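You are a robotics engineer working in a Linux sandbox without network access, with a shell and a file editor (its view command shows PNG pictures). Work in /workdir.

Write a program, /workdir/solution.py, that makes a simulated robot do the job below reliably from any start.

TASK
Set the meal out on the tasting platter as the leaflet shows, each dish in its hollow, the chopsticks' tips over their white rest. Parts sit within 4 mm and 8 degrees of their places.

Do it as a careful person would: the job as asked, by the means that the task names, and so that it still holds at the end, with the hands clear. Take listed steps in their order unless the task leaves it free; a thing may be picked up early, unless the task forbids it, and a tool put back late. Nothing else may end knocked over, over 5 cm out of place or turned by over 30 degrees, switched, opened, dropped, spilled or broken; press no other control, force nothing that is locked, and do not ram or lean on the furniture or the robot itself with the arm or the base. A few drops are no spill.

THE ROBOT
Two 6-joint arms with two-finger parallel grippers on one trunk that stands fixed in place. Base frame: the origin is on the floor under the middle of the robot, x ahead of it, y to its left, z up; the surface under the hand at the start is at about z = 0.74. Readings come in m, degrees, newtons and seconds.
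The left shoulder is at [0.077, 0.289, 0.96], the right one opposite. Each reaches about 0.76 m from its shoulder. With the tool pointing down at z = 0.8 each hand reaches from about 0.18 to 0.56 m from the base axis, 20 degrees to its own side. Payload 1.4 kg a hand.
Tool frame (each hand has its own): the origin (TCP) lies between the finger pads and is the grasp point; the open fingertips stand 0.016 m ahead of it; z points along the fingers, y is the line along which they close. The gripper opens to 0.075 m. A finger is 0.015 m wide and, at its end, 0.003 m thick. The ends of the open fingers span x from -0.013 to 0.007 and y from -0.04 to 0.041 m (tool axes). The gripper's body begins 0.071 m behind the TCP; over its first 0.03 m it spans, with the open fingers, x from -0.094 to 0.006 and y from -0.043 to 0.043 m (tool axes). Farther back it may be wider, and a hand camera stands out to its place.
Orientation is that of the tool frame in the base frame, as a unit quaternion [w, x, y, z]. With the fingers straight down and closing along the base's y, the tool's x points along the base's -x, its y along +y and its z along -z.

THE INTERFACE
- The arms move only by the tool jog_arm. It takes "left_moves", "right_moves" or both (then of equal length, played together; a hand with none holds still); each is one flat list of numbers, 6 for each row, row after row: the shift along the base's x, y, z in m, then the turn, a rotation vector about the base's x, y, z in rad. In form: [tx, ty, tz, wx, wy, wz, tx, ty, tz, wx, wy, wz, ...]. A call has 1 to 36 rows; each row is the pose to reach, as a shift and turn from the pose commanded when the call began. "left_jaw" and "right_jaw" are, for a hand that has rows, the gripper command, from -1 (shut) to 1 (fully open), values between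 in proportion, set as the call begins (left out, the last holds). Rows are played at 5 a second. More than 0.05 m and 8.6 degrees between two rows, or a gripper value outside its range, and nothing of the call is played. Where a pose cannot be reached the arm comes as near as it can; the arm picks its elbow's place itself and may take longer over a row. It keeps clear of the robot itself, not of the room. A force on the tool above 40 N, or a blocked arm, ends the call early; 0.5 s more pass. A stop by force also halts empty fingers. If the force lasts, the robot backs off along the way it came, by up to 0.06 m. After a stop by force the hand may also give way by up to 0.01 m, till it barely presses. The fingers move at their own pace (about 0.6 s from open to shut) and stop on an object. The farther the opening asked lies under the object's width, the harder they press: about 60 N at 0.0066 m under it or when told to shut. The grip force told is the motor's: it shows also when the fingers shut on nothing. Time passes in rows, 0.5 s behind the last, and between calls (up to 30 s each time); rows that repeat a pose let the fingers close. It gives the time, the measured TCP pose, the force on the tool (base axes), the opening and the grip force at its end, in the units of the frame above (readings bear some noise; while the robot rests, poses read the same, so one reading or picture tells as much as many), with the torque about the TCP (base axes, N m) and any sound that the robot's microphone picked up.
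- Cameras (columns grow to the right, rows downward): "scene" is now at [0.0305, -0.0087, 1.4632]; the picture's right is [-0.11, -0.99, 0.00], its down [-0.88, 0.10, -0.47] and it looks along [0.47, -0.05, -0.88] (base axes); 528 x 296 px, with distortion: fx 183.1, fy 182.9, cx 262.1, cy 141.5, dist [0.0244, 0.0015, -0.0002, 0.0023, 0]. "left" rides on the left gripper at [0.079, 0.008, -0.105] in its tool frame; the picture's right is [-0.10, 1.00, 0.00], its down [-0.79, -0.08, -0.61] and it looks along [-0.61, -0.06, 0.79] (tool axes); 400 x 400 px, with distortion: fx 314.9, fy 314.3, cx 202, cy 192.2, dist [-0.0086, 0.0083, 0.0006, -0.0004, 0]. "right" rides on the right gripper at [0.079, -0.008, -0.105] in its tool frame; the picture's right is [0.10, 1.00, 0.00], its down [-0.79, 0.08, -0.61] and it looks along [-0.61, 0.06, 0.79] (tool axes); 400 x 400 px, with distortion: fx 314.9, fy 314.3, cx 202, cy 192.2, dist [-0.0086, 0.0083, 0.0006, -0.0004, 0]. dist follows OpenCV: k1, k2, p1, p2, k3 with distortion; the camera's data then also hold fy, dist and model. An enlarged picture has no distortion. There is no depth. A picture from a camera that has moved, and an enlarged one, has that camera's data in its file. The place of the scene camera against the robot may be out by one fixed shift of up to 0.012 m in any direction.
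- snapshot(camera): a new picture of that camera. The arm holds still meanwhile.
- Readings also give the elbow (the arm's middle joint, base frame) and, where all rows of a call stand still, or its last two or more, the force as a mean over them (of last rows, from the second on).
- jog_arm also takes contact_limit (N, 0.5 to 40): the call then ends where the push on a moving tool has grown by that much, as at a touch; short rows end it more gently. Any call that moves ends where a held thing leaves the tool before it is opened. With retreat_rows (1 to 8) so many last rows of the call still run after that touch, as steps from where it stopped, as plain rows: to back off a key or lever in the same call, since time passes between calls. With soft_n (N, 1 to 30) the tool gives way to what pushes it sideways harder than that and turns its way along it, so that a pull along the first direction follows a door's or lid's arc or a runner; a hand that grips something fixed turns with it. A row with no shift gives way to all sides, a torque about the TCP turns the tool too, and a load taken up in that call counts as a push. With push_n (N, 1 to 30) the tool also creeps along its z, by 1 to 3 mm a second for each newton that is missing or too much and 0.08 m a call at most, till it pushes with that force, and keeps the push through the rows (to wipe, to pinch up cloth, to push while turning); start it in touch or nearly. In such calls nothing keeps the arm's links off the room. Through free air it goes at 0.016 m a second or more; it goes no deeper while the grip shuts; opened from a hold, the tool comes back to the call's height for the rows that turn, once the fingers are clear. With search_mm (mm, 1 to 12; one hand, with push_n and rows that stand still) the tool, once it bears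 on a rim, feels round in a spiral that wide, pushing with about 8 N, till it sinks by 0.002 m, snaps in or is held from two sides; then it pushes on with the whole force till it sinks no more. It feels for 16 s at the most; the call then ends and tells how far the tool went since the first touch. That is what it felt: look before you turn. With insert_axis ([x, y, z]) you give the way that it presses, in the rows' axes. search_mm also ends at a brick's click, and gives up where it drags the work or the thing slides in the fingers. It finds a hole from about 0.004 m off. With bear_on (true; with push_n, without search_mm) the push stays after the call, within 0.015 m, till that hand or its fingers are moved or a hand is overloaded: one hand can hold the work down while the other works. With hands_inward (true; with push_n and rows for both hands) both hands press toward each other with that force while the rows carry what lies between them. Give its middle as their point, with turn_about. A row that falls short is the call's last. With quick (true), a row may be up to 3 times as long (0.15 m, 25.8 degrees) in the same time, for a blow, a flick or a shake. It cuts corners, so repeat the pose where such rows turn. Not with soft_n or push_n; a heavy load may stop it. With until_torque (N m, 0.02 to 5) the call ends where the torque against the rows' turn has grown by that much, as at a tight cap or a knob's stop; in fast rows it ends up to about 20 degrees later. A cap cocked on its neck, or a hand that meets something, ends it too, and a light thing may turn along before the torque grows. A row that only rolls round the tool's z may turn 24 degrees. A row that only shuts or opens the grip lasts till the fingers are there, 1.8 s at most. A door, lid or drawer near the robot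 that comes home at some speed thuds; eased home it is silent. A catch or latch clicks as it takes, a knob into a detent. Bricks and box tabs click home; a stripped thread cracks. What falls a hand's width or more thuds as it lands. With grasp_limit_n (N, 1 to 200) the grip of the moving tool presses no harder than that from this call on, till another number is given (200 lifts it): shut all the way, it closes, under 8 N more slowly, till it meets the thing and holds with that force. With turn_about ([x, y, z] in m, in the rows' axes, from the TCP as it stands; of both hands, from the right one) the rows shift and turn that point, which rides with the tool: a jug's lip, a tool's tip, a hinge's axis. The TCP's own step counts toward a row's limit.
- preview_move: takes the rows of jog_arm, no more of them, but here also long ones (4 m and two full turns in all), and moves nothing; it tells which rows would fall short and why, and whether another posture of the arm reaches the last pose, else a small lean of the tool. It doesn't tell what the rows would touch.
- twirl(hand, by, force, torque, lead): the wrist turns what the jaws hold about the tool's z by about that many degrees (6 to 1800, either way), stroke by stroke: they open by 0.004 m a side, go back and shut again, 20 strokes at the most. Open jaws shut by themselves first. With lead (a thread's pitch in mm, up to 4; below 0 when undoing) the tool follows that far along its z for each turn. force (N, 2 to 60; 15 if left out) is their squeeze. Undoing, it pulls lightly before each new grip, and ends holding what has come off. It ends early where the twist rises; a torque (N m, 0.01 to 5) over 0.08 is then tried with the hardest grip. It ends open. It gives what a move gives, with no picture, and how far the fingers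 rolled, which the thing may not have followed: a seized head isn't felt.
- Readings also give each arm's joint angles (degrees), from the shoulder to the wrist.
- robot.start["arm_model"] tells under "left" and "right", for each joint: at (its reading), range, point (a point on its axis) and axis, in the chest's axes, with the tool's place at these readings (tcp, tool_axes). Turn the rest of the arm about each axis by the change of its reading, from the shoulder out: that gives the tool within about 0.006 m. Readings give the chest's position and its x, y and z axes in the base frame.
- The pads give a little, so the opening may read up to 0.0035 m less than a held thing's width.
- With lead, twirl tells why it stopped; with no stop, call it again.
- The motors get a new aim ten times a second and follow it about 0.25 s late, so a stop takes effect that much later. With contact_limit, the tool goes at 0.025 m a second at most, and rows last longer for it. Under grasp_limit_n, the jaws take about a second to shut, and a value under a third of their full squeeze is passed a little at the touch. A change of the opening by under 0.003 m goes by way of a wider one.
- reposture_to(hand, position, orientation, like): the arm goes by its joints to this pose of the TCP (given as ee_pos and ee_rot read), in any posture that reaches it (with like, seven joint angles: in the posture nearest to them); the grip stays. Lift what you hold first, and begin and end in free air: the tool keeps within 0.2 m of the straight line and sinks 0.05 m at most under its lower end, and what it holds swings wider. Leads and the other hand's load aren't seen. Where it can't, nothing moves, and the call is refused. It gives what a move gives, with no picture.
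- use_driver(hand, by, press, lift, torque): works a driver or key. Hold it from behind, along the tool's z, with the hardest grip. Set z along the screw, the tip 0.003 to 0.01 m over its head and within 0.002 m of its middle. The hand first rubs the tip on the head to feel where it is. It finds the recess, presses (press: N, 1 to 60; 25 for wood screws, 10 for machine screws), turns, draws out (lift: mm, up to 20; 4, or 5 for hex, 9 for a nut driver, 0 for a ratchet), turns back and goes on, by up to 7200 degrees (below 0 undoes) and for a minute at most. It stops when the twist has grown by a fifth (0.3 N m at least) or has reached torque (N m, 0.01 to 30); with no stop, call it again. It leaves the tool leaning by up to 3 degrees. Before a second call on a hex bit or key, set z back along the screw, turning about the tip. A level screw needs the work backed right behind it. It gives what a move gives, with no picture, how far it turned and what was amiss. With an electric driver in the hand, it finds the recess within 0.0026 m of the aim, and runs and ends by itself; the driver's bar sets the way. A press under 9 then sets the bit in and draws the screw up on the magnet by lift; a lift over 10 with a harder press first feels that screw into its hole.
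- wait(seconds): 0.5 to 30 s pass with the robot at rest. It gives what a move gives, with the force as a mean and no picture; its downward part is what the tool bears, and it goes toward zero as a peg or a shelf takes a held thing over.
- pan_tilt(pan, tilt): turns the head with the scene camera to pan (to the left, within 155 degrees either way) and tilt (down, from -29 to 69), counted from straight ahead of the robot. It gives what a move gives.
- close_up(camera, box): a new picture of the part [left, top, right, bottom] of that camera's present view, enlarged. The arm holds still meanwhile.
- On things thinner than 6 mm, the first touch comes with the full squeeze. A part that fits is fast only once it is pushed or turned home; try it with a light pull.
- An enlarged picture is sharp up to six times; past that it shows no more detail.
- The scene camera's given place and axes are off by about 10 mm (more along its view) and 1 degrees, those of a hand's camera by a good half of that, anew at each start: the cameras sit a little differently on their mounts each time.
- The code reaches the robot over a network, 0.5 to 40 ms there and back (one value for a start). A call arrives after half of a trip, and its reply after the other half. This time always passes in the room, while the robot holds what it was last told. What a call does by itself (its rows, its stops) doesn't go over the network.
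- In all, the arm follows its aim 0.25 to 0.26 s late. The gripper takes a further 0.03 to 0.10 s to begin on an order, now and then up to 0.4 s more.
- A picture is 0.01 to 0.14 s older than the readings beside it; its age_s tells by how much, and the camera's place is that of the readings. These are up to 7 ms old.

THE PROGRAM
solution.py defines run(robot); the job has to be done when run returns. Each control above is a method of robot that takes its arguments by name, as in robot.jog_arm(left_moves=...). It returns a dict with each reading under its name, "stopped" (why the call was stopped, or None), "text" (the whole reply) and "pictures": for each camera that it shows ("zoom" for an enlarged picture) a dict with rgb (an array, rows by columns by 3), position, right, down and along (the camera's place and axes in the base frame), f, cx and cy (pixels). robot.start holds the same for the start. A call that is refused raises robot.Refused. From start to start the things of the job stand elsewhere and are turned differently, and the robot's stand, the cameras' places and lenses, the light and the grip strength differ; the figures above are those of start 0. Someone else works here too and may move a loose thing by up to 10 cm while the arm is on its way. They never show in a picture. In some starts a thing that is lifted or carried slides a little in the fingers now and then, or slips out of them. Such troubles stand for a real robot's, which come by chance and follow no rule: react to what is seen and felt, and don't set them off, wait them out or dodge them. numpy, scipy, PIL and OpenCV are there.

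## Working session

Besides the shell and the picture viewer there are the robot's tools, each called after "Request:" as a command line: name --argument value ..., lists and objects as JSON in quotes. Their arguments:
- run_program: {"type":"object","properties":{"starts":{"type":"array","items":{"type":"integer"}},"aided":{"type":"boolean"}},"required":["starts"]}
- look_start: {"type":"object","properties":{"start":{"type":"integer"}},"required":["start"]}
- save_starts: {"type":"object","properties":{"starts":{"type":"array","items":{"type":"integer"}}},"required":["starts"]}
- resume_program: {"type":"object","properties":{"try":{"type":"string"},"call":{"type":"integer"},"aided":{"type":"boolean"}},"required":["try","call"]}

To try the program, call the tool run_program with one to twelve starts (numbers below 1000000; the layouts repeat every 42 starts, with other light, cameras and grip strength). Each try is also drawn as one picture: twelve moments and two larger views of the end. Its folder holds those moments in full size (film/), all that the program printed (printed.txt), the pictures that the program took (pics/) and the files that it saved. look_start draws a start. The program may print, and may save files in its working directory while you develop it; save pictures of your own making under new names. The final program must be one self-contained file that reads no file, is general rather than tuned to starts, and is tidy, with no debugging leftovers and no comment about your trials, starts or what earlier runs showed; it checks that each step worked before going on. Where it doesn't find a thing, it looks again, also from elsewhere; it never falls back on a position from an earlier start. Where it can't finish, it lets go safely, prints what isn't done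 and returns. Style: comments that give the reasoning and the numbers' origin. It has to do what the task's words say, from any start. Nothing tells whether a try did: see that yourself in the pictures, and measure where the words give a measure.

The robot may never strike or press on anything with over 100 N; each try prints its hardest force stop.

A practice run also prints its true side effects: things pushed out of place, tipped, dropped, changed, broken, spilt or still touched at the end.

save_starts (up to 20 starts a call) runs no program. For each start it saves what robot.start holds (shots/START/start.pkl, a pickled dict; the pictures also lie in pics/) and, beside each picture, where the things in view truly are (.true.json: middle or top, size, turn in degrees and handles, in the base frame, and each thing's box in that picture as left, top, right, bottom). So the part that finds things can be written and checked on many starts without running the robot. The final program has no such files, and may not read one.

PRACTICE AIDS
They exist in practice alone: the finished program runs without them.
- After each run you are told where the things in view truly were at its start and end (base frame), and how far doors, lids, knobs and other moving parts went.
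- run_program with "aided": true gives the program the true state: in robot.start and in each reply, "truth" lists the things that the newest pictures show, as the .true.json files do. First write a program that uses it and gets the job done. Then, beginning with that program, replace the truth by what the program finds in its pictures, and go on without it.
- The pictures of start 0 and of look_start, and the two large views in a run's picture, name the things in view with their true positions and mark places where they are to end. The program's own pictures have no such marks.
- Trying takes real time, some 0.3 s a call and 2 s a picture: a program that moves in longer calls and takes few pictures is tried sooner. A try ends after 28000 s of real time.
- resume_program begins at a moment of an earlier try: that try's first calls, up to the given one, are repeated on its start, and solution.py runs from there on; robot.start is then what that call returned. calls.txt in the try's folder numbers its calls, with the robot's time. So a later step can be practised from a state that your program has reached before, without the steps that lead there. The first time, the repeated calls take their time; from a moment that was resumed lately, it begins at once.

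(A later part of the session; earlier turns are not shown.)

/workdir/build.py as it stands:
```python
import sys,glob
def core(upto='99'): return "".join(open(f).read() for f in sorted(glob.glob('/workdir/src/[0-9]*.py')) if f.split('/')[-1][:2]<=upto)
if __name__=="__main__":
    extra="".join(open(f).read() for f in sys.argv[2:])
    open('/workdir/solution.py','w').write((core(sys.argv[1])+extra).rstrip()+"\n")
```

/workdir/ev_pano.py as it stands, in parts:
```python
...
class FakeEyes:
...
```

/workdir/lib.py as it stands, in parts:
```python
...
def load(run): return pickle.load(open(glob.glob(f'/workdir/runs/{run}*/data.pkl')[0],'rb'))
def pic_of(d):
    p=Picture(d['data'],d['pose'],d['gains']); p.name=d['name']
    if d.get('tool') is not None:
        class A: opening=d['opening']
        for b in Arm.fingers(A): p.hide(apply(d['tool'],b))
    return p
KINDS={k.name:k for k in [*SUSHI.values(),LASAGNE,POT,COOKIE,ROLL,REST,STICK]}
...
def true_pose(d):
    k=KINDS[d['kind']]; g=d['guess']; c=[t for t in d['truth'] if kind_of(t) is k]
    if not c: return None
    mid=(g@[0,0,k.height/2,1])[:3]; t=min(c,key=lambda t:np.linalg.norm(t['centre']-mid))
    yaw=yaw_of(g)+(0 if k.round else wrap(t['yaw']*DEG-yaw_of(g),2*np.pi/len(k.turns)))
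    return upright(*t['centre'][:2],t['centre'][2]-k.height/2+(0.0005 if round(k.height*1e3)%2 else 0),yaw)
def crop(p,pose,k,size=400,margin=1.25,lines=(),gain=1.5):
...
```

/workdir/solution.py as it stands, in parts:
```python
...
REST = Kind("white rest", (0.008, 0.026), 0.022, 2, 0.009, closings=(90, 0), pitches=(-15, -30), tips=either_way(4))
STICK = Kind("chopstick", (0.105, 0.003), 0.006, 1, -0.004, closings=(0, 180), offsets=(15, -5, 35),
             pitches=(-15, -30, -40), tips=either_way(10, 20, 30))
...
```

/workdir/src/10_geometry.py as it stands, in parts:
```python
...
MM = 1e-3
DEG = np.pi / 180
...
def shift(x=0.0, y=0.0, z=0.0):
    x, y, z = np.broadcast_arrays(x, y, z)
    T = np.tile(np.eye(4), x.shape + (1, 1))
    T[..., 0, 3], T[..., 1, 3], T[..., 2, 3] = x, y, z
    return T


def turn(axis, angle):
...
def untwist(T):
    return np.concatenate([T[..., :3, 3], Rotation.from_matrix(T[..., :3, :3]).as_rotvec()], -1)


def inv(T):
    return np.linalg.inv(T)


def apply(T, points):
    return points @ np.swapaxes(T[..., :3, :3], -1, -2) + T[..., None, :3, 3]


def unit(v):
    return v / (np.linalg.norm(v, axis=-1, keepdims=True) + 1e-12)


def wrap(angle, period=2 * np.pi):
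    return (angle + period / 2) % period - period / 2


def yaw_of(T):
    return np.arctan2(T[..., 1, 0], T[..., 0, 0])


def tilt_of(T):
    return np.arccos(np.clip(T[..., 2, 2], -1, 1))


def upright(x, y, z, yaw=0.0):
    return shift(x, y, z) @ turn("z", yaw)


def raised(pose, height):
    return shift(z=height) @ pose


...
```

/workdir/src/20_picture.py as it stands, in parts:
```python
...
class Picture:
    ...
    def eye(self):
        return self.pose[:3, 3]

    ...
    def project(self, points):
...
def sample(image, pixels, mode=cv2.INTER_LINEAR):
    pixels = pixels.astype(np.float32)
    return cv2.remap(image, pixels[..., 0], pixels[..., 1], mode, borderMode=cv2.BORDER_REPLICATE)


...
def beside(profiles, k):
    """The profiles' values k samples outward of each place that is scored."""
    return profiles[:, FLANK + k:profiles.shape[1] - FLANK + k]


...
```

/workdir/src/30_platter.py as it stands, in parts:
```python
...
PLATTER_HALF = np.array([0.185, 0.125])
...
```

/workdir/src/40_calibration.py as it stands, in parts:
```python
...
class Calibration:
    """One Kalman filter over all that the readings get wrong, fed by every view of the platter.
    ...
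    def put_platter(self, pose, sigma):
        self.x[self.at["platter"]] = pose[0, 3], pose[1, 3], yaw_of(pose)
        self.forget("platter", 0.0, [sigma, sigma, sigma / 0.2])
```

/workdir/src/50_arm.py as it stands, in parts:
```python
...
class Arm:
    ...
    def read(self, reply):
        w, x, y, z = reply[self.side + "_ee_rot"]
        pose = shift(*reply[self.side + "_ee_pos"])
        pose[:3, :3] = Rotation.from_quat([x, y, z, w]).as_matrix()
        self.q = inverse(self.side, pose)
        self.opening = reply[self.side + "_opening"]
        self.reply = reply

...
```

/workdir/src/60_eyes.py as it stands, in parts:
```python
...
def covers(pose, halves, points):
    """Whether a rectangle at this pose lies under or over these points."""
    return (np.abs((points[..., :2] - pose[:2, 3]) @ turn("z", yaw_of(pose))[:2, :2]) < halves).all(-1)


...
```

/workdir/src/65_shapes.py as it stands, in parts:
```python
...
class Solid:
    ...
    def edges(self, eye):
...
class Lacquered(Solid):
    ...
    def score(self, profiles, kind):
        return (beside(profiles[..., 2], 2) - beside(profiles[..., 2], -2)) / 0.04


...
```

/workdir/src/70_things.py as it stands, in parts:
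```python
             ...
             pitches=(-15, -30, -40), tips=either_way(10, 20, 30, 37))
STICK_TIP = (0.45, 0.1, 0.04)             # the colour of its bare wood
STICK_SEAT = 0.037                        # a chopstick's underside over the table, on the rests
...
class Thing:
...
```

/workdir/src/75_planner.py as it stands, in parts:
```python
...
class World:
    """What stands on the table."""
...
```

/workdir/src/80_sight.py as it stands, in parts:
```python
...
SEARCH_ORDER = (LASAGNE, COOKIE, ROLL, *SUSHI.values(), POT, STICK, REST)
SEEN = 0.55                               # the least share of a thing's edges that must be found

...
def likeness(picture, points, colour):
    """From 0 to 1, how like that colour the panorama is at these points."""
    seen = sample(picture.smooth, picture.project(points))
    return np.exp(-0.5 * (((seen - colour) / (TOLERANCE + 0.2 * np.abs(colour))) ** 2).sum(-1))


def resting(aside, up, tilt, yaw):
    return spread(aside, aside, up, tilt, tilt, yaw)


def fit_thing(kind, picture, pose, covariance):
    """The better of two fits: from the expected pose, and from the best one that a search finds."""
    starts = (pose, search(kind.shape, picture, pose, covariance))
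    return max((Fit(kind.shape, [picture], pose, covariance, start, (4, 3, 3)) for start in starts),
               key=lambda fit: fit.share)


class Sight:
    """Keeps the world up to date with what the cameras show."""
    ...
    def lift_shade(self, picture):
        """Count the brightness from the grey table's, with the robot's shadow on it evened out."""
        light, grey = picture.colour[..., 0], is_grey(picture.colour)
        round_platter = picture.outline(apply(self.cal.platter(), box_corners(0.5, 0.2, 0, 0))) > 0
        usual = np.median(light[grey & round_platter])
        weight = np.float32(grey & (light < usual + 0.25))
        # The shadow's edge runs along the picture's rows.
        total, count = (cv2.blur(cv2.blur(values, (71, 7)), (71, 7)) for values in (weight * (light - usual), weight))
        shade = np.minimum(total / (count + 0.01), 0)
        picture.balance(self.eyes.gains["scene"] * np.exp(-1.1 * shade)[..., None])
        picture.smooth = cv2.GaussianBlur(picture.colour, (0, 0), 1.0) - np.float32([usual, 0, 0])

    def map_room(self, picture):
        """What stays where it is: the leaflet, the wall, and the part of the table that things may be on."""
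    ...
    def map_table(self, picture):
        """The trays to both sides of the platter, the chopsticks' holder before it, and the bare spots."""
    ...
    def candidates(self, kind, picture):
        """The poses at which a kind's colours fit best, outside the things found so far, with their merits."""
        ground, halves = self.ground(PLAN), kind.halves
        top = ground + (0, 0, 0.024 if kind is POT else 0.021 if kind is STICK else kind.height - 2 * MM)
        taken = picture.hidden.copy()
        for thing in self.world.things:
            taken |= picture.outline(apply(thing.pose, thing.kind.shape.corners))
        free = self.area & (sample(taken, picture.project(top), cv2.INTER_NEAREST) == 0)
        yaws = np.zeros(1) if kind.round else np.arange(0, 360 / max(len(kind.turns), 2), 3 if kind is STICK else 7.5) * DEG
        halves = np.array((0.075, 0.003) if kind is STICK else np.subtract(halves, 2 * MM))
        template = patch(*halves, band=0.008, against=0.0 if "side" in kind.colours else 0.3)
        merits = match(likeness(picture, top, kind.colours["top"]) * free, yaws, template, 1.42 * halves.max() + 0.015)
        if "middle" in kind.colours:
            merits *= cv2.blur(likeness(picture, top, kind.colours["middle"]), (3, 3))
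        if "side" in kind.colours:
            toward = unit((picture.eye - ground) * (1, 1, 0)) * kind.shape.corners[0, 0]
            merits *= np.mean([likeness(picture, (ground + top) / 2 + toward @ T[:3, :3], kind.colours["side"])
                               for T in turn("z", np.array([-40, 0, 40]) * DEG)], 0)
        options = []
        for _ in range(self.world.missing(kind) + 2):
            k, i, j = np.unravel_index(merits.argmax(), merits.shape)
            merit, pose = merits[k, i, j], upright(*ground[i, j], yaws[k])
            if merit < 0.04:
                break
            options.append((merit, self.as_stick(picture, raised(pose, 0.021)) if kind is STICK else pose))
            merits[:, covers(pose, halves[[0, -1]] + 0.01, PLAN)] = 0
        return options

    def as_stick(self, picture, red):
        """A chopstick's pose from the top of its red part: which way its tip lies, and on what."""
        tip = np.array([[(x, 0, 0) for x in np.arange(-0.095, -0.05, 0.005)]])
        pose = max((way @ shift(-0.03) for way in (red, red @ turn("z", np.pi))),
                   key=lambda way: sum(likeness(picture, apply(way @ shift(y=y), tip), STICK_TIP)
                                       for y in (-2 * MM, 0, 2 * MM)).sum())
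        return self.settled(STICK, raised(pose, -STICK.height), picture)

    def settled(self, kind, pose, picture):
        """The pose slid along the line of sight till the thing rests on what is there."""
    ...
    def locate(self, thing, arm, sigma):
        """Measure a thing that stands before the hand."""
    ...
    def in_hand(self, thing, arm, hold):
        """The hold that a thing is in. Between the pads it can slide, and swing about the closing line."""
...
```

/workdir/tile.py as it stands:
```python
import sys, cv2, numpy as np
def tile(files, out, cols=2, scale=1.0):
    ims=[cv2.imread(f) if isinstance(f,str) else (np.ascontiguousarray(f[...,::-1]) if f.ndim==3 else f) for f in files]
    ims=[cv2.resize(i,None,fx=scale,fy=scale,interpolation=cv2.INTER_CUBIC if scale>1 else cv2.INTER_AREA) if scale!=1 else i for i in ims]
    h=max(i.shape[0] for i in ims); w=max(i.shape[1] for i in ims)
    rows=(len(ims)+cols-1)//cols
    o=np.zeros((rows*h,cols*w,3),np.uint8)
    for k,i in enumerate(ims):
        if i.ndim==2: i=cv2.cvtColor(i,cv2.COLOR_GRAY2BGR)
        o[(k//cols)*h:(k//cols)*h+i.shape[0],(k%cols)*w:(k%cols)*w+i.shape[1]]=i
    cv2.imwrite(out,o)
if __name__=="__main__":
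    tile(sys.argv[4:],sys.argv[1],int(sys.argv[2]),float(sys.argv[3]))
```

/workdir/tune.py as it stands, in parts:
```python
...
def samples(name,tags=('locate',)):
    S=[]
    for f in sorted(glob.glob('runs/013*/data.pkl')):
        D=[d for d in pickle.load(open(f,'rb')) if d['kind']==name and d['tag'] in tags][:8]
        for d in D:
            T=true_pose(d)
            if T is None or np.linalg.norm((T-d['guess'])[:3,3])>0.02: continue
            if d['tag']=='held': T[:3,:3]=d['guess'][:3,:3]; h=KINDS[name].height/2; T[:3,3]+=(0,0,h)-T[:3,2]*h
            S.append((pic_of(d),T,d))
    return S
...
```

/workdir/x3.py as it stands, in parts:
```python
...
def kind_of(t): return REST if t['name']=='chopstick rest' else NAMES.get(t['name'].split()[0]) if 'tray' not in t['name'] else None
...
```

View /workdir/my/a.png

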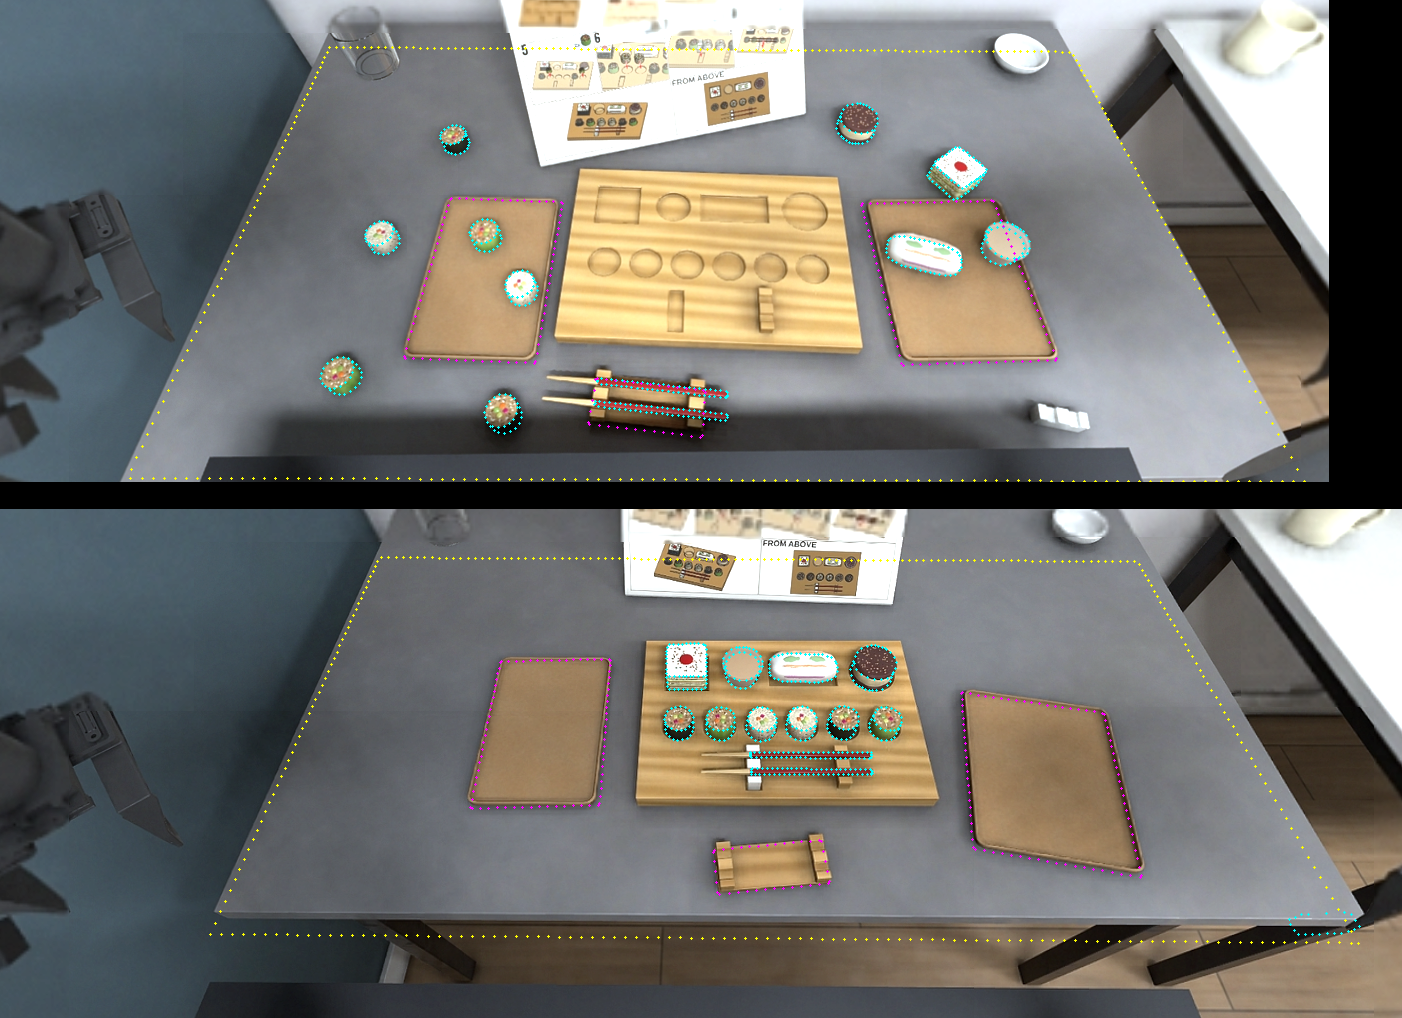

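```bash
cd /workdir && cat > v2.py <<'EOF'
from ev_pano import *
ims=[]
for f in sorted(glob.glob('runs/013*/data.pkl')):
    P=[d for d in pickle.load(open(f,'rb')) if d['tag']=='pano']
    for i in (0,len(P)-1):
        d=P[i]; p=pic_of(d); ey=FakeEyes(d['platter'],d['gains']); w=World(ey.cal); s=Sight(ey,w); s.lift_shade(p)
        t=[t for t in d['truth'] if kind_of(t) is REST]
        if not t: continue
        t=t[0]; T=upright(*t['centre'][:2],t['centre'][2]-0.011,t['yaw']*DEG)
        fit=fit_thing(REST,p,T,resting(4*MM,.5*MM,.7*DEG,6*DEG))
        top=apply(fit.pose,np.array([(0,y,0.02) for y in (-0.022,0,0.022)]))
        print(f[5:16],i,t['centre'],'%.2f'%fit.share,sample(p.smooth,p.project(top)[None])[0].mean(0))
        e=REST.shape.edges(apply(inv(fit.pose),p.eye[None])[0])[0]
        ims.append(crop(p,T,REST,220,1.6,[(apply(fit.pose,e),(0,255,255))]))
tile(ims,'my/a.png',6)
EOF
OMP_NUM_THREADS=1 python3 v2.py
```

```text
013_start0/ 0 [0.289, -0.26, 0.751] 0.93 [ 0.88 -0.03  0.  ]
013_start0/ 1 [0.42, -0.068, 0.77] 0.95 [ 0.77 -0.03  0.  ]
013_start15 0 [0.262, -0.303, 0.751] 0.97 [ 0.88 -0.04  0.  ]
013_start15 1 [0.262, -0.303, 0.751] 0.97 [ 0.88 -0.04  0.01]
013_start3/ 0 [0.32, -0.103, 0.751] 0.97 [ 0.88 -0.05 -0.01]
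013_start3/ 1 [0.32, -0.103, 0.751] 1.00 [ 0.88 -0.05 -0.  ]
013_start4/ 0 [0.334, -0.513, 0.751] 0.88 [ 0.85 -0.02  0.01]
013_start4/ 2 [0.432, -0.057, 0.77] 0.92 [ 0.74 -0.02  0.01]
013_start5/ 0 [0.257, -0.09, 0.751] 1.00 [ 0.95 -0.04  0.  ]
013_start5/ 3 [0.257, -0.09, 0.751] 1.00 [ 0.94 -0.04  0.01]
013_start6/ 0 [0.216, -0.441, 0.751] 0.88 [ 1.3  -0.03  0.01]
013_start6/ 16 [0.345, -0.006, 0.77] 1.00 [ 0.91 -0.03  0.01]
013_start7/ 0 [0.331, -0.244, 0.751] 0.70 [ 0.9  -0.02  0.01]
013_start7/ 1 [0.426, -0.067, 0.77] 0.90 [ 0.75 -0.02  0.01]
013_start8/ 0 [0.226, -0.372, 0.751] 0.92 [ 1.01 -0.03  0.01]
013_start8/ 2 [0.337, 0.02, 0.77] 1.00 [ 0.91 -0.03  0.01]
```

View /workdir/my/a.png

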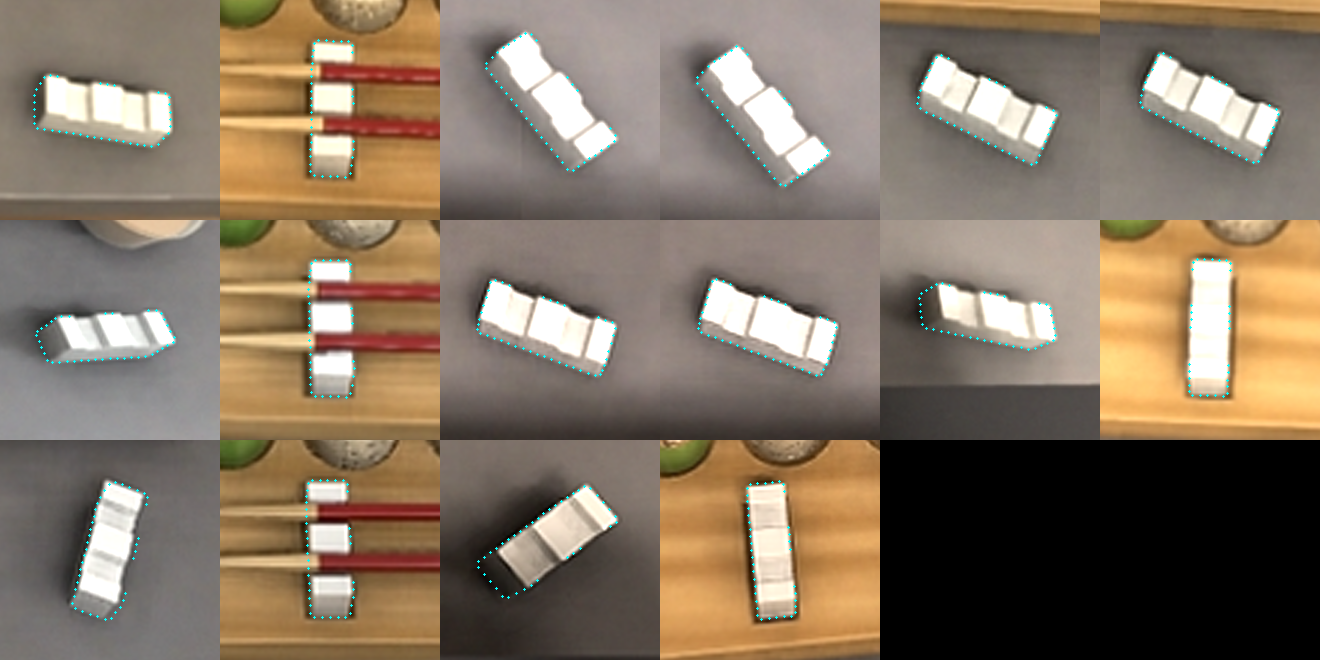

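```bash
cd /workdir && python3 - <<'EOF'
import re
s=open('src/80_sight.py').read()
s=s.replace("""        picture.smooth = cv2.GaussianBlur(picture.colour, (0, 0), 1.0) - np.float32([usual, 0, 0])
""","""        picture.smooth = np.minimum(cv2.GaussianBlur(picture.colour, (0, 0), 1.0) - np.float32([usual, 0, 0]), WHITE)
""")
s=s.replace("""SEEN = 0.55 ""","""WHITE = 0.8                               # all that is this much brighter than the table counts as white
SEEN = 0.55 """)
s=s.replace('against=0.0 if "side" in kind.colours else 0.3)','against=0.0 if "side" in kind.colours else 0.5 if kind is REST else 0.3)')
old=s[s.index("        tip = np.array([[(x, 0, 0)"):s.index("        return self.settled(STICK")]
new='''        lines = np.stack(np.broadcast_arrays(np.arange(-0.095, -0.05, 0.003), np.arange(-8, 9)[:, None] * MM, 0), -1)

        def tip_seen(way):
            """A thin streak of bare wood, unlike what lies to both sides of it."""
            like = likeness(picture, apply(way, lines), STICK_TIP).mean(1)
            return (like[4:-4] - np.maximum(like[:-8], like[8:])).max()

        pose = max((way @ shift(-0.03) for way in (red, red @ turn("z", np.pi))), key=tip_seen)
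        self.dbg = [tip_seen(way @ shift(-0.03)) for way in (red, red @ turn("z", np.pi))]
'''
s=s.replace(old,new)
open('src/80_sight.py','w').write(s)
EOF
cat > v2.py <<'EOF'
from ev_pano import *
ims=[]
for f in sorted(glob.glob('runs/013*/data.pkl')):
    P=[d for d in pickle.load(open(f,'rb')) if d['tag']=='pano']
    for i in (0,len(P)-1):
        d=P[i]; p=pic_of(d); ey=FakeEyes(d['platter'],d['gains']); w=World(ey.cal); s=Sight(ey,w); s.lift_shade(p); s.map_room(p); s.map_table(p); out=[]
        for t in [t for t in d['truth'] if kind_of(t) is STICK][:2]:
            T=upright(*t['centre'][:2],t['centre'][2]-0.003,t['yaw']*DEG)
            fit=fit_thing(STICK,p,T,resting(4*MM,.5*MM,.7*DEG,2*DEG))
            s.as_stick(p,raised(fit.pose@shift(0.03),0.006))
            line=apply(fit.pose,np.array([(x,0,0.004) for x in np.arange(-0.095,-0.05,0.003)]))
            out.append('%.2f %s %s'%(fit.share,np.array(s.dbg),np.median(sample(p.smooth,p.project(line)[None])[0],0)))
            e=STICK.shape.edges(apply(inv(fit.pose),p.eye[None])[0])[0]
        ims.append(crop(p,T,STICK,330,1.3,[(apply(fit.pose,e)[::3],(0,255,255))])[90:240])
        print(f[5:16],i,t['centre'][0],*out)
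tile(ims,'my/a.png',4)
EOF
OMP_NUM_THREADS=1 python3 v2.py
```

```text
013_start0/ 0 0.322 0.89 [0.61 0.  ] [0.41 0.1  0.04] 0.92 [0.64 0.  ] [0.27 0.12 0.04]
013_start0/ 1 0.431 0.92 [0.48 0.09] [0.38 0.13 0.04] 0.90 [ 0.36 -0.04] [0.28 0.15 0.04]
013_start15 0 0.28 0.92 [ 0.56 -0.  ] [0.25 0.08 0.04] 0.92 [ 0.71 -0.  ] [0.26 0.1  0.04]
013_start15 1 0.28 0.78 [0.69 0.  ] [0.43 0.08 0.04] 0.92 [ 0.73 -0.  ] [0.3  0.1  0.05]
013_start3/ 0 0.316 0.92 [0.64 0.  ] [0.43 0.07 0.04] 1.00 [0.74 0.  ] [0.31 0.09 0.04]
013_start3/ 1 0.316 0.95 [0.55 0.  ] [0.5  0.07 0.04] 1.00 [0.74 0.  ] [0.38 0.09 0.04]
013_start4/ 0 0.328 0.84 [0.61 0.  ] [0.52 0.11 0.04] 0.90 [ 0.66 -0.  ] [0.34 0.12 0.04]
013_start4/ 2 0.444 0.91 [0.51 0.06] [0.31 0.13 0.04] 0.92 [ 0.41 -0.03] [0.28 0.14 0.04]
013_start5/ 0 0.299 0.92 [0.63 0.  ] [0.37 0.08 0.03] 0.94 [ 0.75 -0.  ] [0.39 0.1  0.04]
013_start5/ 3 0.299 0.92 [0.65 0.01] [0.38 0.09 0.04] 0.93 [ 0.75 -0.  ] [0.41 0.1  0.04]
013_start6/ 0 0.254 0.63 [0.47 0.01] [0.65 0.09 0.04] 0.92 [ 0.65 -0.  ] [0.25 0.11 0.04]
013_start6/ 16 0.254 0.62 [ 0.54 -0.  ] [0.56 0.09 0.04] 0.96 [ 0.68 -0.  ] [0.28 0.12 0.04]
013_start7/ 0 0.322 0.76 [ 0.69 -0.  ] [0.54 0.1  0.04] 0.91 [ 0.72 -0.  ] [0.37 0.12 0.04]
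013_start7/ 1 0.438 0.92 [0.57 0.11] [0.36 0.13 0.04] 0.92 [0.42 0.01] [0.25 0.14 0.04]
013_start8/ 0 0.222 0.71 [0.57 0.  ] [-0.33  0.12  0.01] 0.92 [0.61 0.  ] [-0.28  0.14  0.03]
013_start8/ 2 0.221 0.91 [0.31 0.01] [ 0.06  0.01 -0.  ] 0.86 [0.56 0.  ] [-0.38  0.13  0.02]
```

View /workdir/my/a.png

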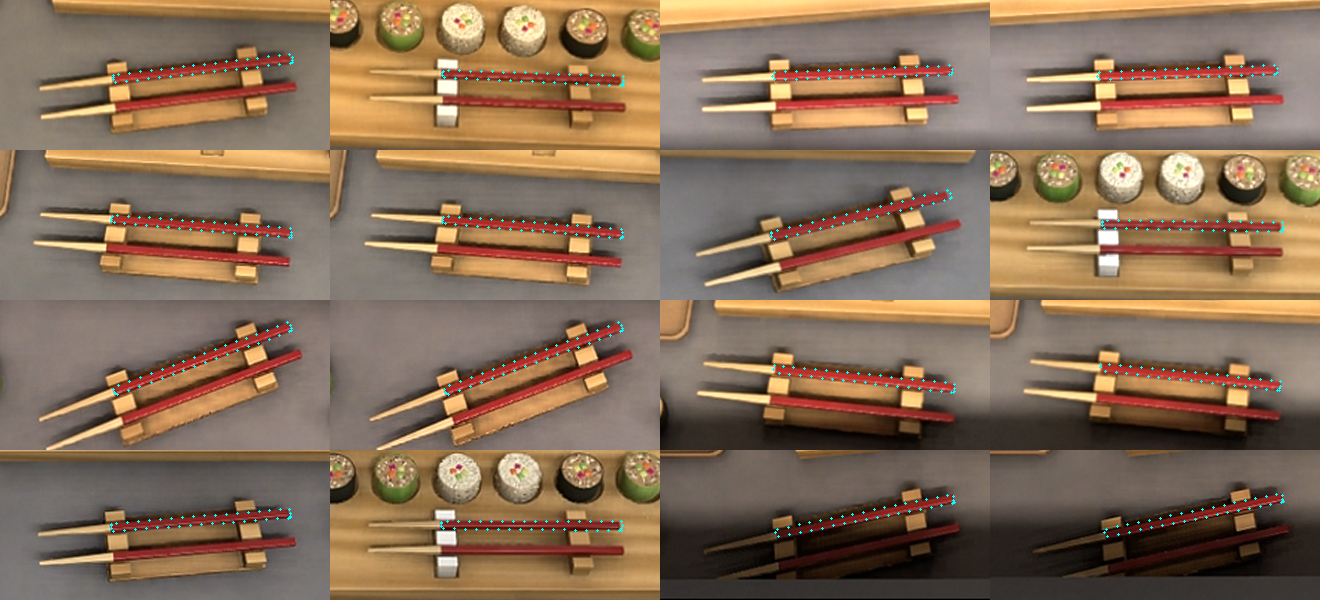

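```bash
cd /workdir && sed -i '/self.dbg/d' src/80_sight.py && sed -i 's/STICK_TIP = (0.45, 0.1, 0.04) /STICK_TIP = (0.33, 0.11, 0.04)/' src/70_things.py && cat > v2.py <<'EOF'
from ev_pano import *
ims=[]
for r,i in (('013_start6',0),('013_start8',0),('013_start7',0)):
        d=[d for d in load(r) if d['tag']=='pano'][i]; p=pic_of(d); ey=FakeEyes(d['platter'],d['gains']); w=World(ey.cal); s=Sight(ey,w); s.lift_shade(p); s.map_room(p); s.map_table(p); out=[]
        t=[t for t in d['truth'] if kind_of(t) is STICK][0]
        T=upright(*t['centre'][:2],t['centre'][2]-0.003,t['yaw']*DEG)
        fit=fit_thing(STICK,p,T,resting(4*MM,.5*MM,.7*DEG,2*DEG)); print(fit.share,untwist(inv(T)@fit.pose)*1e3)
        e=fit.edges[0]; p.raw=np.dstack([np.clip(128+400*p.colour[...,2],0,255)]*3)
        ims.append(crop(p,T,STICK,1200,1.1,[(e.pixels[fit.hits],(0,255,255)),(e.pixels[~fit.hits],(255,0,0))],gain=1)[450:750])
tile(ims,'my/a.png',1)
EOF
OMP_NUM_THREADS=1 python3 v2.py
```

```text
0.6272727272727273 [ 3.05 -0.23 -0.03 -0.92 -0.39  8.56]
0.7064220183486238 [  3.06   0.42  -0.03  -1.04  -0.03 -12.  ]
0.7627118644067796 [-0.99  0.73 -0.01 -0.89  0.9   2.07]
```

View /workdir/my/a.png

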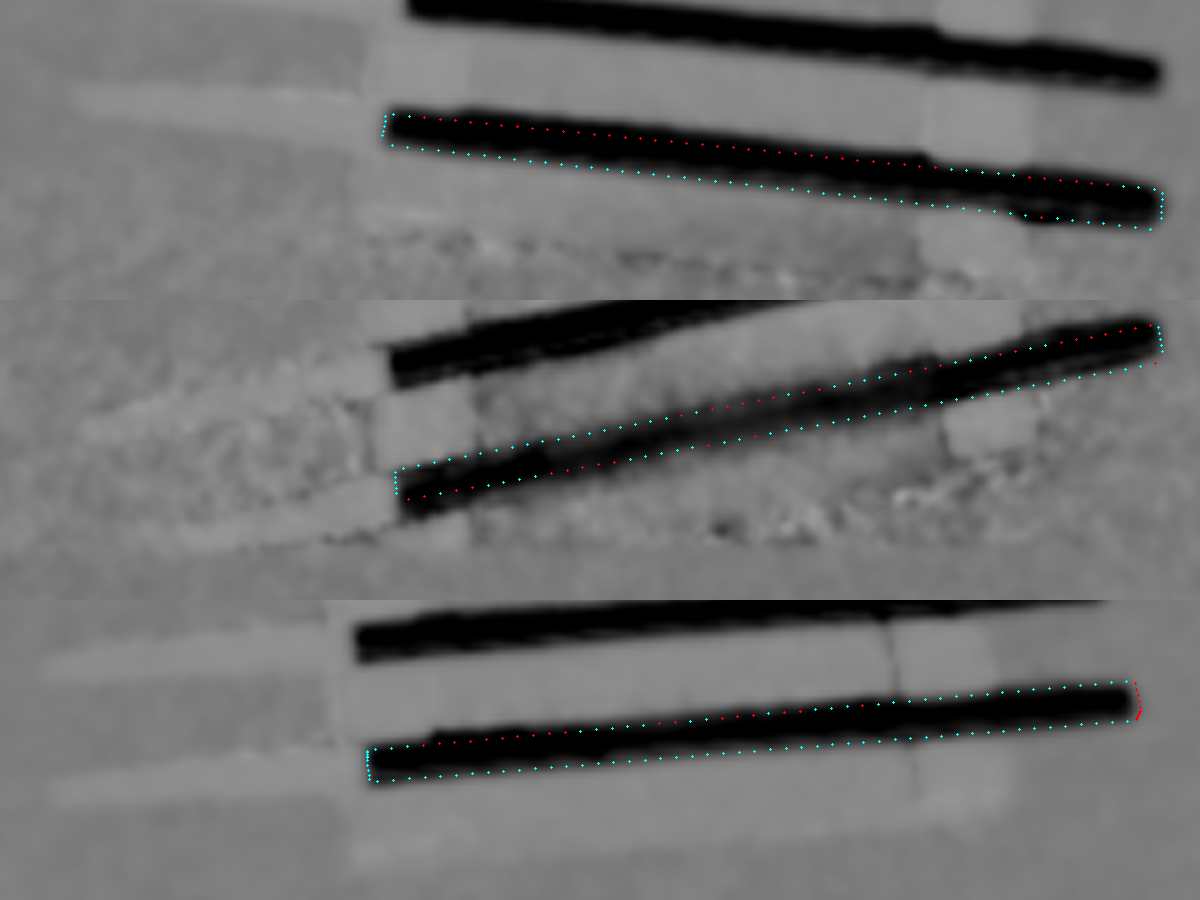

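```bash
cd /workdir && python3 - <<'EOF'
s=open('src/65_shapes.py').read()
old="""        return (beside(profiles[..., 2], 2) - beside(profiles[..., 2], -2)) / 0.04
"""
new="""        # Weighted by brightness, the blurred step lies on the edge whatever the background is.
        light = np.exp(profiles[..., 0])
        green = profiles[..., 2] * light
        return (beside(green, 2) - beside(green, -2)) / (0.035 * beside(light, -4))
"""
assert old in s
open('src/65_shapes.py','w').write(s.replace(old,new))
EOF
OMP_NUM_THREADS=1 python3 v2.py; cat tune.py
```

```text
1.0 [ 2.65  0.76 -0.03  0.92 -0.03 10.62]
1.0 [ 2.56 -0.15 -0.03  1.8  -0.38 12.69]
1.0 [-2.02  1.24 -0.05  2.38  3.61 -1.34]
from lib import *
import time
def sq_dense(half,corner,z):
    s=square(half,corner,z); out=[]
    for a,b in zip(s,np.roll(s,-1,0)):
        n=max(1,int(round(np.linalg.norm(b-a)/0.003))); out+=[a+(b-a)*i/n for i in range(n)]
    return np.array(out)
def sushi(r0,r1,z0,z1): return Solid(circle(r0,z0),circle(r1,z1),seams=[circle(r1,z1)])
M={'nori sushi':(sushi,[19,19,0,22]),'cucumber sushi':(sushi,[19,19,0,22]),'sesame sushi':(sushi,[19,19,0,22]),
 'sauce pot':(lambda r0,z0,r1,z1,rs,zs:Solid(circle(r0,z0),circle(r1,z1),seams=[circle(rs,zs)],clear=True),[20.5,0,27.5,32,23.5,24]),
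 'cookie':(lambda r0,z0,r1,z1,zs:Solid(circle(r0,z0),circle(r1,z1),circle(r1,zs),seams=[circle(r1,zs)]),[28,1,28,32,25]),
 'lasagne':(lambda h0,z0,h1,z1,c,zs:Solid(square(h0,c,z0),square(h1,c,z1),seams=[sq_dense(h1,c,zs)]),[26.5,1,26.5,33,5,30]),
 'summer roll':(lambda a,s0,a1,s1,s2,b,c,z:Solid(*[oval(sg*x,b*s/20,c*s/20,z) for x,s in((a,s0),(a1,s1),(26,s2),(8,20)) for sg in(-1,1)]),[45,8,40,15,19,20,17.5,18]),
 'white rest':(lambda a,b,z0,z1:Grooved(box_corners(a,b,z0,z1)*MM),[8,26,0,22]),
 'chopstick':(lambda x0,h0,x1,h1:Lacquered(post(x0,h0),post(x1,h1)),[-45,2.5,105,3])}
def samples(name,tags=('locate',)):
    S=[]
    for f in sorted(glob.glob('runs/013*/data.pkl')):
        D=[d for d in pickle.load(open(f,'rb')) if d['kind']==name and d['tag'] in tags][:8]
        for d in D:
            T=true_pose(d)
            if T is None or np.linalg.norm((T-d['guess'])[:3,3])>0.02: continue
            if d['tag']=='held': T[:3,:3]=d['guess'][:3,:3]; h=KINDS[name].height/2; T[:3,3]+=(0,0,h)-T[:3,2]*h
            S.append((pic_of(d),T,d))
    return S
if __name__=='__main__':
  for name in sys.argv[1:]:
    name=[k for k in M if name in k][0]; make,p=M[name]; p=np.array(p,float); t0=time.time()
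    S=[s for s in samples(name,('held',)) if abs(s[2]['platter'][1,3]-s[1][1,3])<0.19 and abs(s[2]['platter'][0,3]-s[1][0,3])<0.125][:36]; k=KINDS[name]
    cov=spread(1.5*MM,1.5*MM,0.5*MM,.7*DEG,.7*DEG,1*DEG)
    def ev(p,poses):
        sh=make(*p); tot=[]; out=[]
        for (pic,T,d),st in zip(S,poses):
            f=Fit(sh,[pic],T,cov,start=st,reaches=(3,) if st is not None else (6,4,3)); e=Edges(sh,f.pose,pic,2)
            o,s=e.peaks(np.zeros(len(e.local)),2); tot.append(np.mean(np.clip(s-0.5,0,1)*np.exp(-0.5*(o/0.7)**2))); out.append(f.pose)
        return np.mean(tot),out
    best,poses=ev(p,[None]*len(S)); b0=best
    for step in (1,0.5,0.25):
        for rep in range(3):
            ch=False
            for i in range(len(p)):
                for sg in (1,-1):
                    q=p.copy(); q[i]+=sg*step; v,ps=ev(q,poses)
                    if v>best+0.001: best,p,poses,ch=v,q,ps,True; break
            if not ch: break
    E=np.array([(P-T)[:3,3] for P,(_,T,_) in zip(poses,S)])*1e3
    print(name,len(S),'%.2f->%.2f'%(b0,best),p,'err',E.mean(0),E.std(0),'%.0fs'%(time.time()-t0),flush=True)
```

```bash
cd /workdir && cat > ev_hand.py <<'EOF'
from lib import *
import time,collections
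rng=np.random.default_rng(0)
class Fake(Sight):
    def __init__(s,d):
        s.cal=Calibration(); s.cal.put_platter(d['platter'],1e-3); s.world=World(s.cal); s.d=d
        s.world.things=[Thing(kind_of(t),upright(*t['centre'][:2],t['centre'][2]-kind_of(t).height/2,t['yaw']*DEG)) for t in d['truth'] if kind_of(t)]
    def look(s,arm): p=pic_of(s.d); p.astray=False; s.p=p; return p
_ft=fit_thing; LAST=[]
import lib
def ft(*a): f=_ft(*a); LAST.append(f); return f
lib.fit_thing=ft
R=collections.defaultdict(list); BAD=[]
tag=sys.argv[1]; names=[k for k in KINDS if len(sys.argv)<3 or any(a in k for a in sys.argv[2:])]
for f in sorted(glob.glob('runs/013*/data.pkl')):
    for n,d in enumerate(pickle.load(open(f,'rb'))):
        if d['tag']!=tag or d['kind'] not in names: continue
        T=true_pose(d); k=KINDS[d['kind']]
        if T is None: continue
        far=np.linalg.norm((T-d['guess'])[:3,3])>0.025
        s=Fake(d); me=min([t for t in s.world.things if t.kind is k],key=lambda t:np.linalg.norm(t.pose[:3,3]-T[:3,3]))
        class A: pose=d['tool']
        LAST.clear()
        try:
            if tag=='locate':
                me.pose=d['guess'] if far else shift(*rng.normal(size=2)*3*MM)@d['guess']@turn('z',rng.normal()*DEG*(1 if k is STICK else 2)); s.locate(me,A,6*MM)
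            else: s.in_hand(me,A,inv(d['guess'])@d['tool'])
            ok=True
        except Trouble: ok=False
        fit=max(LAST,key=lambda f:f.share); mid=(T@k.middle)[:3]; e=(me.middle-mid)*1e3
        ray=unit((mid-s.p.eye)*(1,1,0)); on=covers(d['platter'],PLATTER_HALF,mid)
        ey=0 if k.round else wrap(yaw_of(me.pose)-yaw_of(T),2*np.pi/len(k.turns))/DEG
        if far: print('far',f[5:16],n,k.name,ok,'%.2f'%fit.share,fit.hits.sum()); continue
        R[k.name,bool(on)].append((fit.share,fit.hits.sum(),e@ray,np.cross(ray,e)[2],e[2],ey,tilt_of(me.pose)/DEG))
        if not ok or np.linalg.norm(e)>(2.5 if on else 6): BAD.append((f[5:16],n,k.name,ok,'%.2f'%fit.share,e.round(1),on,crop(s.p,T,k,260,1.5,[(fit.edges[0].pixels[fit.hits],(0,255,255)),(fit.edges[0].pixels[~fit.hits],(255,0,255))])))
for key in sorted(R):
    a=np.array(R[key]); print('%-15s'%key[0],'on ' if key[1] else 'off',len(a),'share',np.percentile(a[:,0],[0,10,50]),'hits>=',a[:,1].min(),'mean',a[:,2:].mean(0).round(1),'sd',a[:,2:].std(0).round(1))
for b in BAD[:20]: print(*b[:-1])
if BAD: tile([b[-1] for b in BAD[:20]],f'my/{tag}.png',5)
EOF
export OMP_NUM_THREADS=1; (time python3 ev_hand.py locate > my/l.txt) 2>&1 | grep real & python3 ev_hand.py held > my/h.txt; wait; cat my/l.txt my/h.txt
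```

```text
real	0m52.163s
far 013_start4/ 26 nori sushi False 0.00 0
far 013_start6/ 37 nori sushi False 0.08 5
far 013_start8/ 2 sauce pot False 0.08 7
chopstick       off 18 share [0.82 0.93 0.99] hits>= 31.0 mean [-1.  -0.6  0.2  0.1  0.8] sd [1.7 0.7 0.3 0.3 0.4]
chopstick       on  6 share [0.88 0.94 1.  ] hits>= 78.0 mean [-0.8 -0.3  0.2 -0.1  0.7] sd [1.9 0.3 0.  0.3 0.1]
cookie          off 22 share [0.48 0.84 0.9 ] hits>= 33.0 mean [-0.9  1.2 -0.2  0.   0.4] sd [1.1 1.4 0.9 0.  0.2]
cookie          on  37 share [0.66 0.68 0.74] hits>= 54.0 mean [-4.4 -0.7 -0.3  0.   0.8] sd [1.6 1.2 1.2 0.  0.3]
cucumber sushi  off 24 share [0.82 0.89 0.94] hits>= 49.0 mean [-0.8 -0.4 -0.3  0.   0.5] sd [2.2 1.4 0.5 0.  0.3]
cucumber sushi  on  15 share [0.81 0.87 0.9 ] hits>= 47.0 mean [-0.6 -0.1  0.3  0.   0.5] sd [1.  0.8 0.5 0.  0.3]
lasagne         off 16 share [0.81 0.84 0.92] hits>= 73.0 mean [-1.5  1.   0.5  1.2  1.2] sd [2.  1.2 1.2 0.5 0.5]
lasagne         on  14 share [0.82 0.83 0.92] hits>= 75.0 mean [-1.3  0.2  1.1  1.1  1.1] sd [1.2 0.7 0.7 0.4 0.4]
nori sushi      off 54 share [0.7  0.79 0.93] hits>= 38.0 mean [ 1.1 -1.2 -1.   0.   0.8] sd [2.4 1.4 0.6 0.  0.5]
nori sushi      on  46 share [0.5  0.6  0.82] hits>= 30.0 mean [-3.3 -0.9 -0.8  0.   0.3] sd [2.4 1.4 0.9 0.  0.2]
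sauce pot       off 17 share [0.75 0.81 0.85] hits>= 67.0 mean [-1.8  2.1 -1.3  0.   1.1] sd [1.4 1.1 1.3 0.  0.4]
sauce pot       on  8 share [0.64 0.65 0.71] hits>= 58.0 mean [-2.8  0.1  0.6  0.   0.6] sd [0.8 1.3 1.  0.  0.5]
sesame sushi    off 24 share [0.62 0.66 0.79] hits>= 37.0 mean [ 0.1 -0.4 -0.7  0.   0.6] sd [1.3 1.3 0.4 0.  0.3]
sesame sushi    on  11 share [0.7  0.72 0.89] hits>= 42.0 mean [-0.4  0.1 -0.3  0.   0.7] sd [0.8 0.8 0.5 0.  0.3]
summer roll     off 16 share [0.52 0.54 0.61] hits>= 34.0 mean [-0.5 -0.5  0.3 -0.8  0.3] sd [2.9 1.2 0.5 1.  0.2]
summer roll     on  7 share [0.55 0.56 0.59] hits>= 35.0 mean [-1.1 -0.9  0.1  0.   0.1] sd [1.1 1.6 0.4 1.5 0.1]
white rest      off 10 share [0.38 0.78 0.95] hits>= 17.0 mean [-0.1  0.6 -0.2 -0.3  0.5] sd [1.9 0.7 0.4 0.5 0.3]
white rest      on  5 share [0.98 0.98 1.  ] hits>= 32.0 mean [-0.5 -0.3 -0.5  0.2  0.6] sd [0.4 0.4 0.1 0.1 0.3]
013_start15 5 sauce pot True 0.87 [-5.1  0.5  2.5] True
013_start15 10 lasagne True 1.00 [-2.5  1.9  1.5] True
013_start15 18 cookie True 0.74 [-5.9  1.9 -2.8] True
013_start15 19 cookie True 0.80 [-4.4  3.2  0.7] True
013_start15 20 cookie True 0.69 [-4.4  3.  -0.8] True
013_start15 25 cookie True 0.74 [-3.4  2.2 -2.1] True
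013_start15 26 cookie True 0.80 [-4.2  3.9  1.3] True
013_start15 27 cookie True 0.69 [-3.6  3.3 -0.4] True
013_start15 30 cookie True 0.77 [-3.9  2.3 -2. ] True
013_start15 31 cookie True 0.80 [-4.2  3.  -0.1] True
013_start15 32 cookie True 0.72 [-4.1  3.  -0.6] True
013_start15 36 cookie True 0.67 [-4.   1.9 -2. ] True
013_start15 37 cookie True 0.81 [-5.   3.1  1.2] True
013_start15 38 cookie True 0.69 [-4.9  2.8  0. ] True
013_start15 44 cookie True 0.73 [-4.   2.  -1.8] True
013_start15 45 cookie True 0.84 [-4.7  3.5  1.6] True
013_start15 46 cookie True 0.74 [-4.5  3.5  0.1] True
013_start15 52 cookie True 0.70 [-3.6  2.4 -1.4] True
013_start15 53 cookie True 0.84 [-4.5  3.3  1.7] True
013_start15 54 cookie True 0.67 [-4.4  3.4  0.5] True
chopstick       off 6 share [0.92 0.93 1.  ] hits>= 33.0 mean [ 0.   0.1 -0.5 -0.1  0.6] sd [0.6 0.2 0.9 0.1 0.5]
chopstick       on  6 share [1. 1. 1.] hits>= 34.0 mean [ 0.3 -0.1  0.3 -0.   0.4] sd [0.7 0.5 0.4 0.3 0.1]
cookie          off 7 share [0.78 0.84 0.92] hits>= 46.0 mean [-0.2  1.4 -1.2  0.   0.5] sd [0.5 2.2 1.  0.  0.3]
cookie          on  50 share [0.31 0.74 0.8 ] hits>= 18.0 mean [-3.1 -0.5 -0.7  0.   4.1] sd [1.9 0.6 0.6 0.  2.5]
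cucumber sushi  off 12 share [0.79 0.88 0.98] hits>= 37.0 mean [-0.8 -0.3 -1.3  0.   0.7] sd [1.5 1.2 1.1 0.  0.6]
cucumber sushi  on  19 share [0.62 0.78 0.91] hits>= 25.0 mean [-0.6  0.  -0.8  0.   1.2] sd [1.3 0.7 0.7 0.  1.1]
lasagne         off 8 share [0.78 0.8  0.88] hits>= 56.0 mean [ 0.2  1.  -0.5  0.3  1.4] sd [2.  1.1 1.1 0.6 0.5]
lasagne         on  23 share [0.73 0.8  0.86] hits>= 48.0 mean [ 0.1  0.  -0.4  0.3  1.4] sd [2.  0.8 1.6 0.4 1.7]
nori sushi      off 25 share [0.89 0.96 1.  ] hits>= 39.0 mean [ 0.3 -1.  -0.9  0.   0.5] sd [1.4 1.6 1.3 0.  0.2]
nori sushi      on  70 share [0.82 0.89 0.96] hits>= 36.0 mean [-3.6 -1.  -1.5  0.   4.1] sd [2.  0.9 0.7 0.  4.2]
sauce pot       off 8 share [0.78 0.79 0.88] hits>= 59.0 mean [-0.5  1.3 -2.3  0.   2.4] sd [1.  1.1 1.  0.  1.5]
sauce pot       on  15 share [0.7  0.77 0.85] hits>= 54.0 mean [-0.3 -0.3 -1.8  0.   1.7] sd [1.2 1.  0.5 0.  1.1]
sesame sushi    off 12 share [0.82 0.83 0.9 ] hits>= 32.0 mean [ 0.2 -0.5 -1.1  0.   1.2] sd [1.7 1.7 1.2 0.  2.4]
sesame sushi    on  22 share [0.57 0.73 0.81] hits>= 24.0 mean [ 0.1 -0.1 -1.1  0.   1.1] sd [1.1 0.8 1.  0.  1.5]
summer roll     off 8 share [0.42 0.52 0.68] hits>= 20.0 mean [-1.9  0.1  5.2  0.1  1.8] sd [1.5 1.  6.2 0.4 1.2]
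summer roll     on  12 share [0.49 0.57 0.69] hits>= 19.0 mean [-1.6  0.5  1.7  0.4  1.5] sd [1.7 1.7 2.4 0.7 1. ]
white rest      off 5 share [0.63 0.65 0.95] hits>= 15.0 mean [ 0.6  0.5 -0.9  0.1  0.8] sd [1.8 0.3 0.6 0.4 0.5]
white rest      on  10 share [0.95 0.95 0.98] hits>= 20.0 mean [-0.3 -0.5 -0.9 -0.3  1.2] sd [0.7 0.4 0.8 0.4 0.9]
013_start0/ 4 sauce pot True 0.88 [-1.4 -0.8 -2.2] True
013_start0/ 5 sauce pot True 0.70 [-0.5 -1.2 -2.5] True
013_start0/ 22 summer roll True 0.77 [-1.7 -0.6  5.9] False
013_start0/ 23 summer roll True 0.76 [0.3 1.3 3.3] True
013_start15 4 sauce pot True 0.75 [-4.5  0.9 -0.5] True
013_start15 9 lasagne True 0.84 [-3.8  1.7  2.3] True
013_start15 14 cookie False 0.31 [-1.2 -1.9  0. ] True
013_start15 15 cookie True 0.66 [-8.  -6.7 -0.6] True
013_start15 16 cookie False 0.38 [ 0.3 -0.1  0.4] True
013_start15 17 cookie False 0.41 [0.  0.4 0.2] True
013_start15 21 cookie True 0.75 [-2.1  2.2 -1.1] True
013_start15 22 cookie True 0.77 [-3.5  1.  -2.2] True
013_start15 28 cookie True 0.83 [-2.3  1.6 -1. ] True
013_start15 29 cookie True 0.84 [-3.6  1.3 -0.3] True
013_start15 33 cookie True 0.75 [-2.8  2.4 -2.8] True
013_start15 34 cookie True 0.85 [-3.5  1.4 -0.9] True
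013_start15 35 cookie True 0.77 [-2.5  1.7 -1.3] True
013_start15 39 cookie True 0.78 [-2.8  2.3 -1. ] True
013_start15 40 cookie True 0.82 [-3.8  2.5 -0.6] True
013_start15 41 cookie True 0.75 [-3.   2.2 -1.6] True
```

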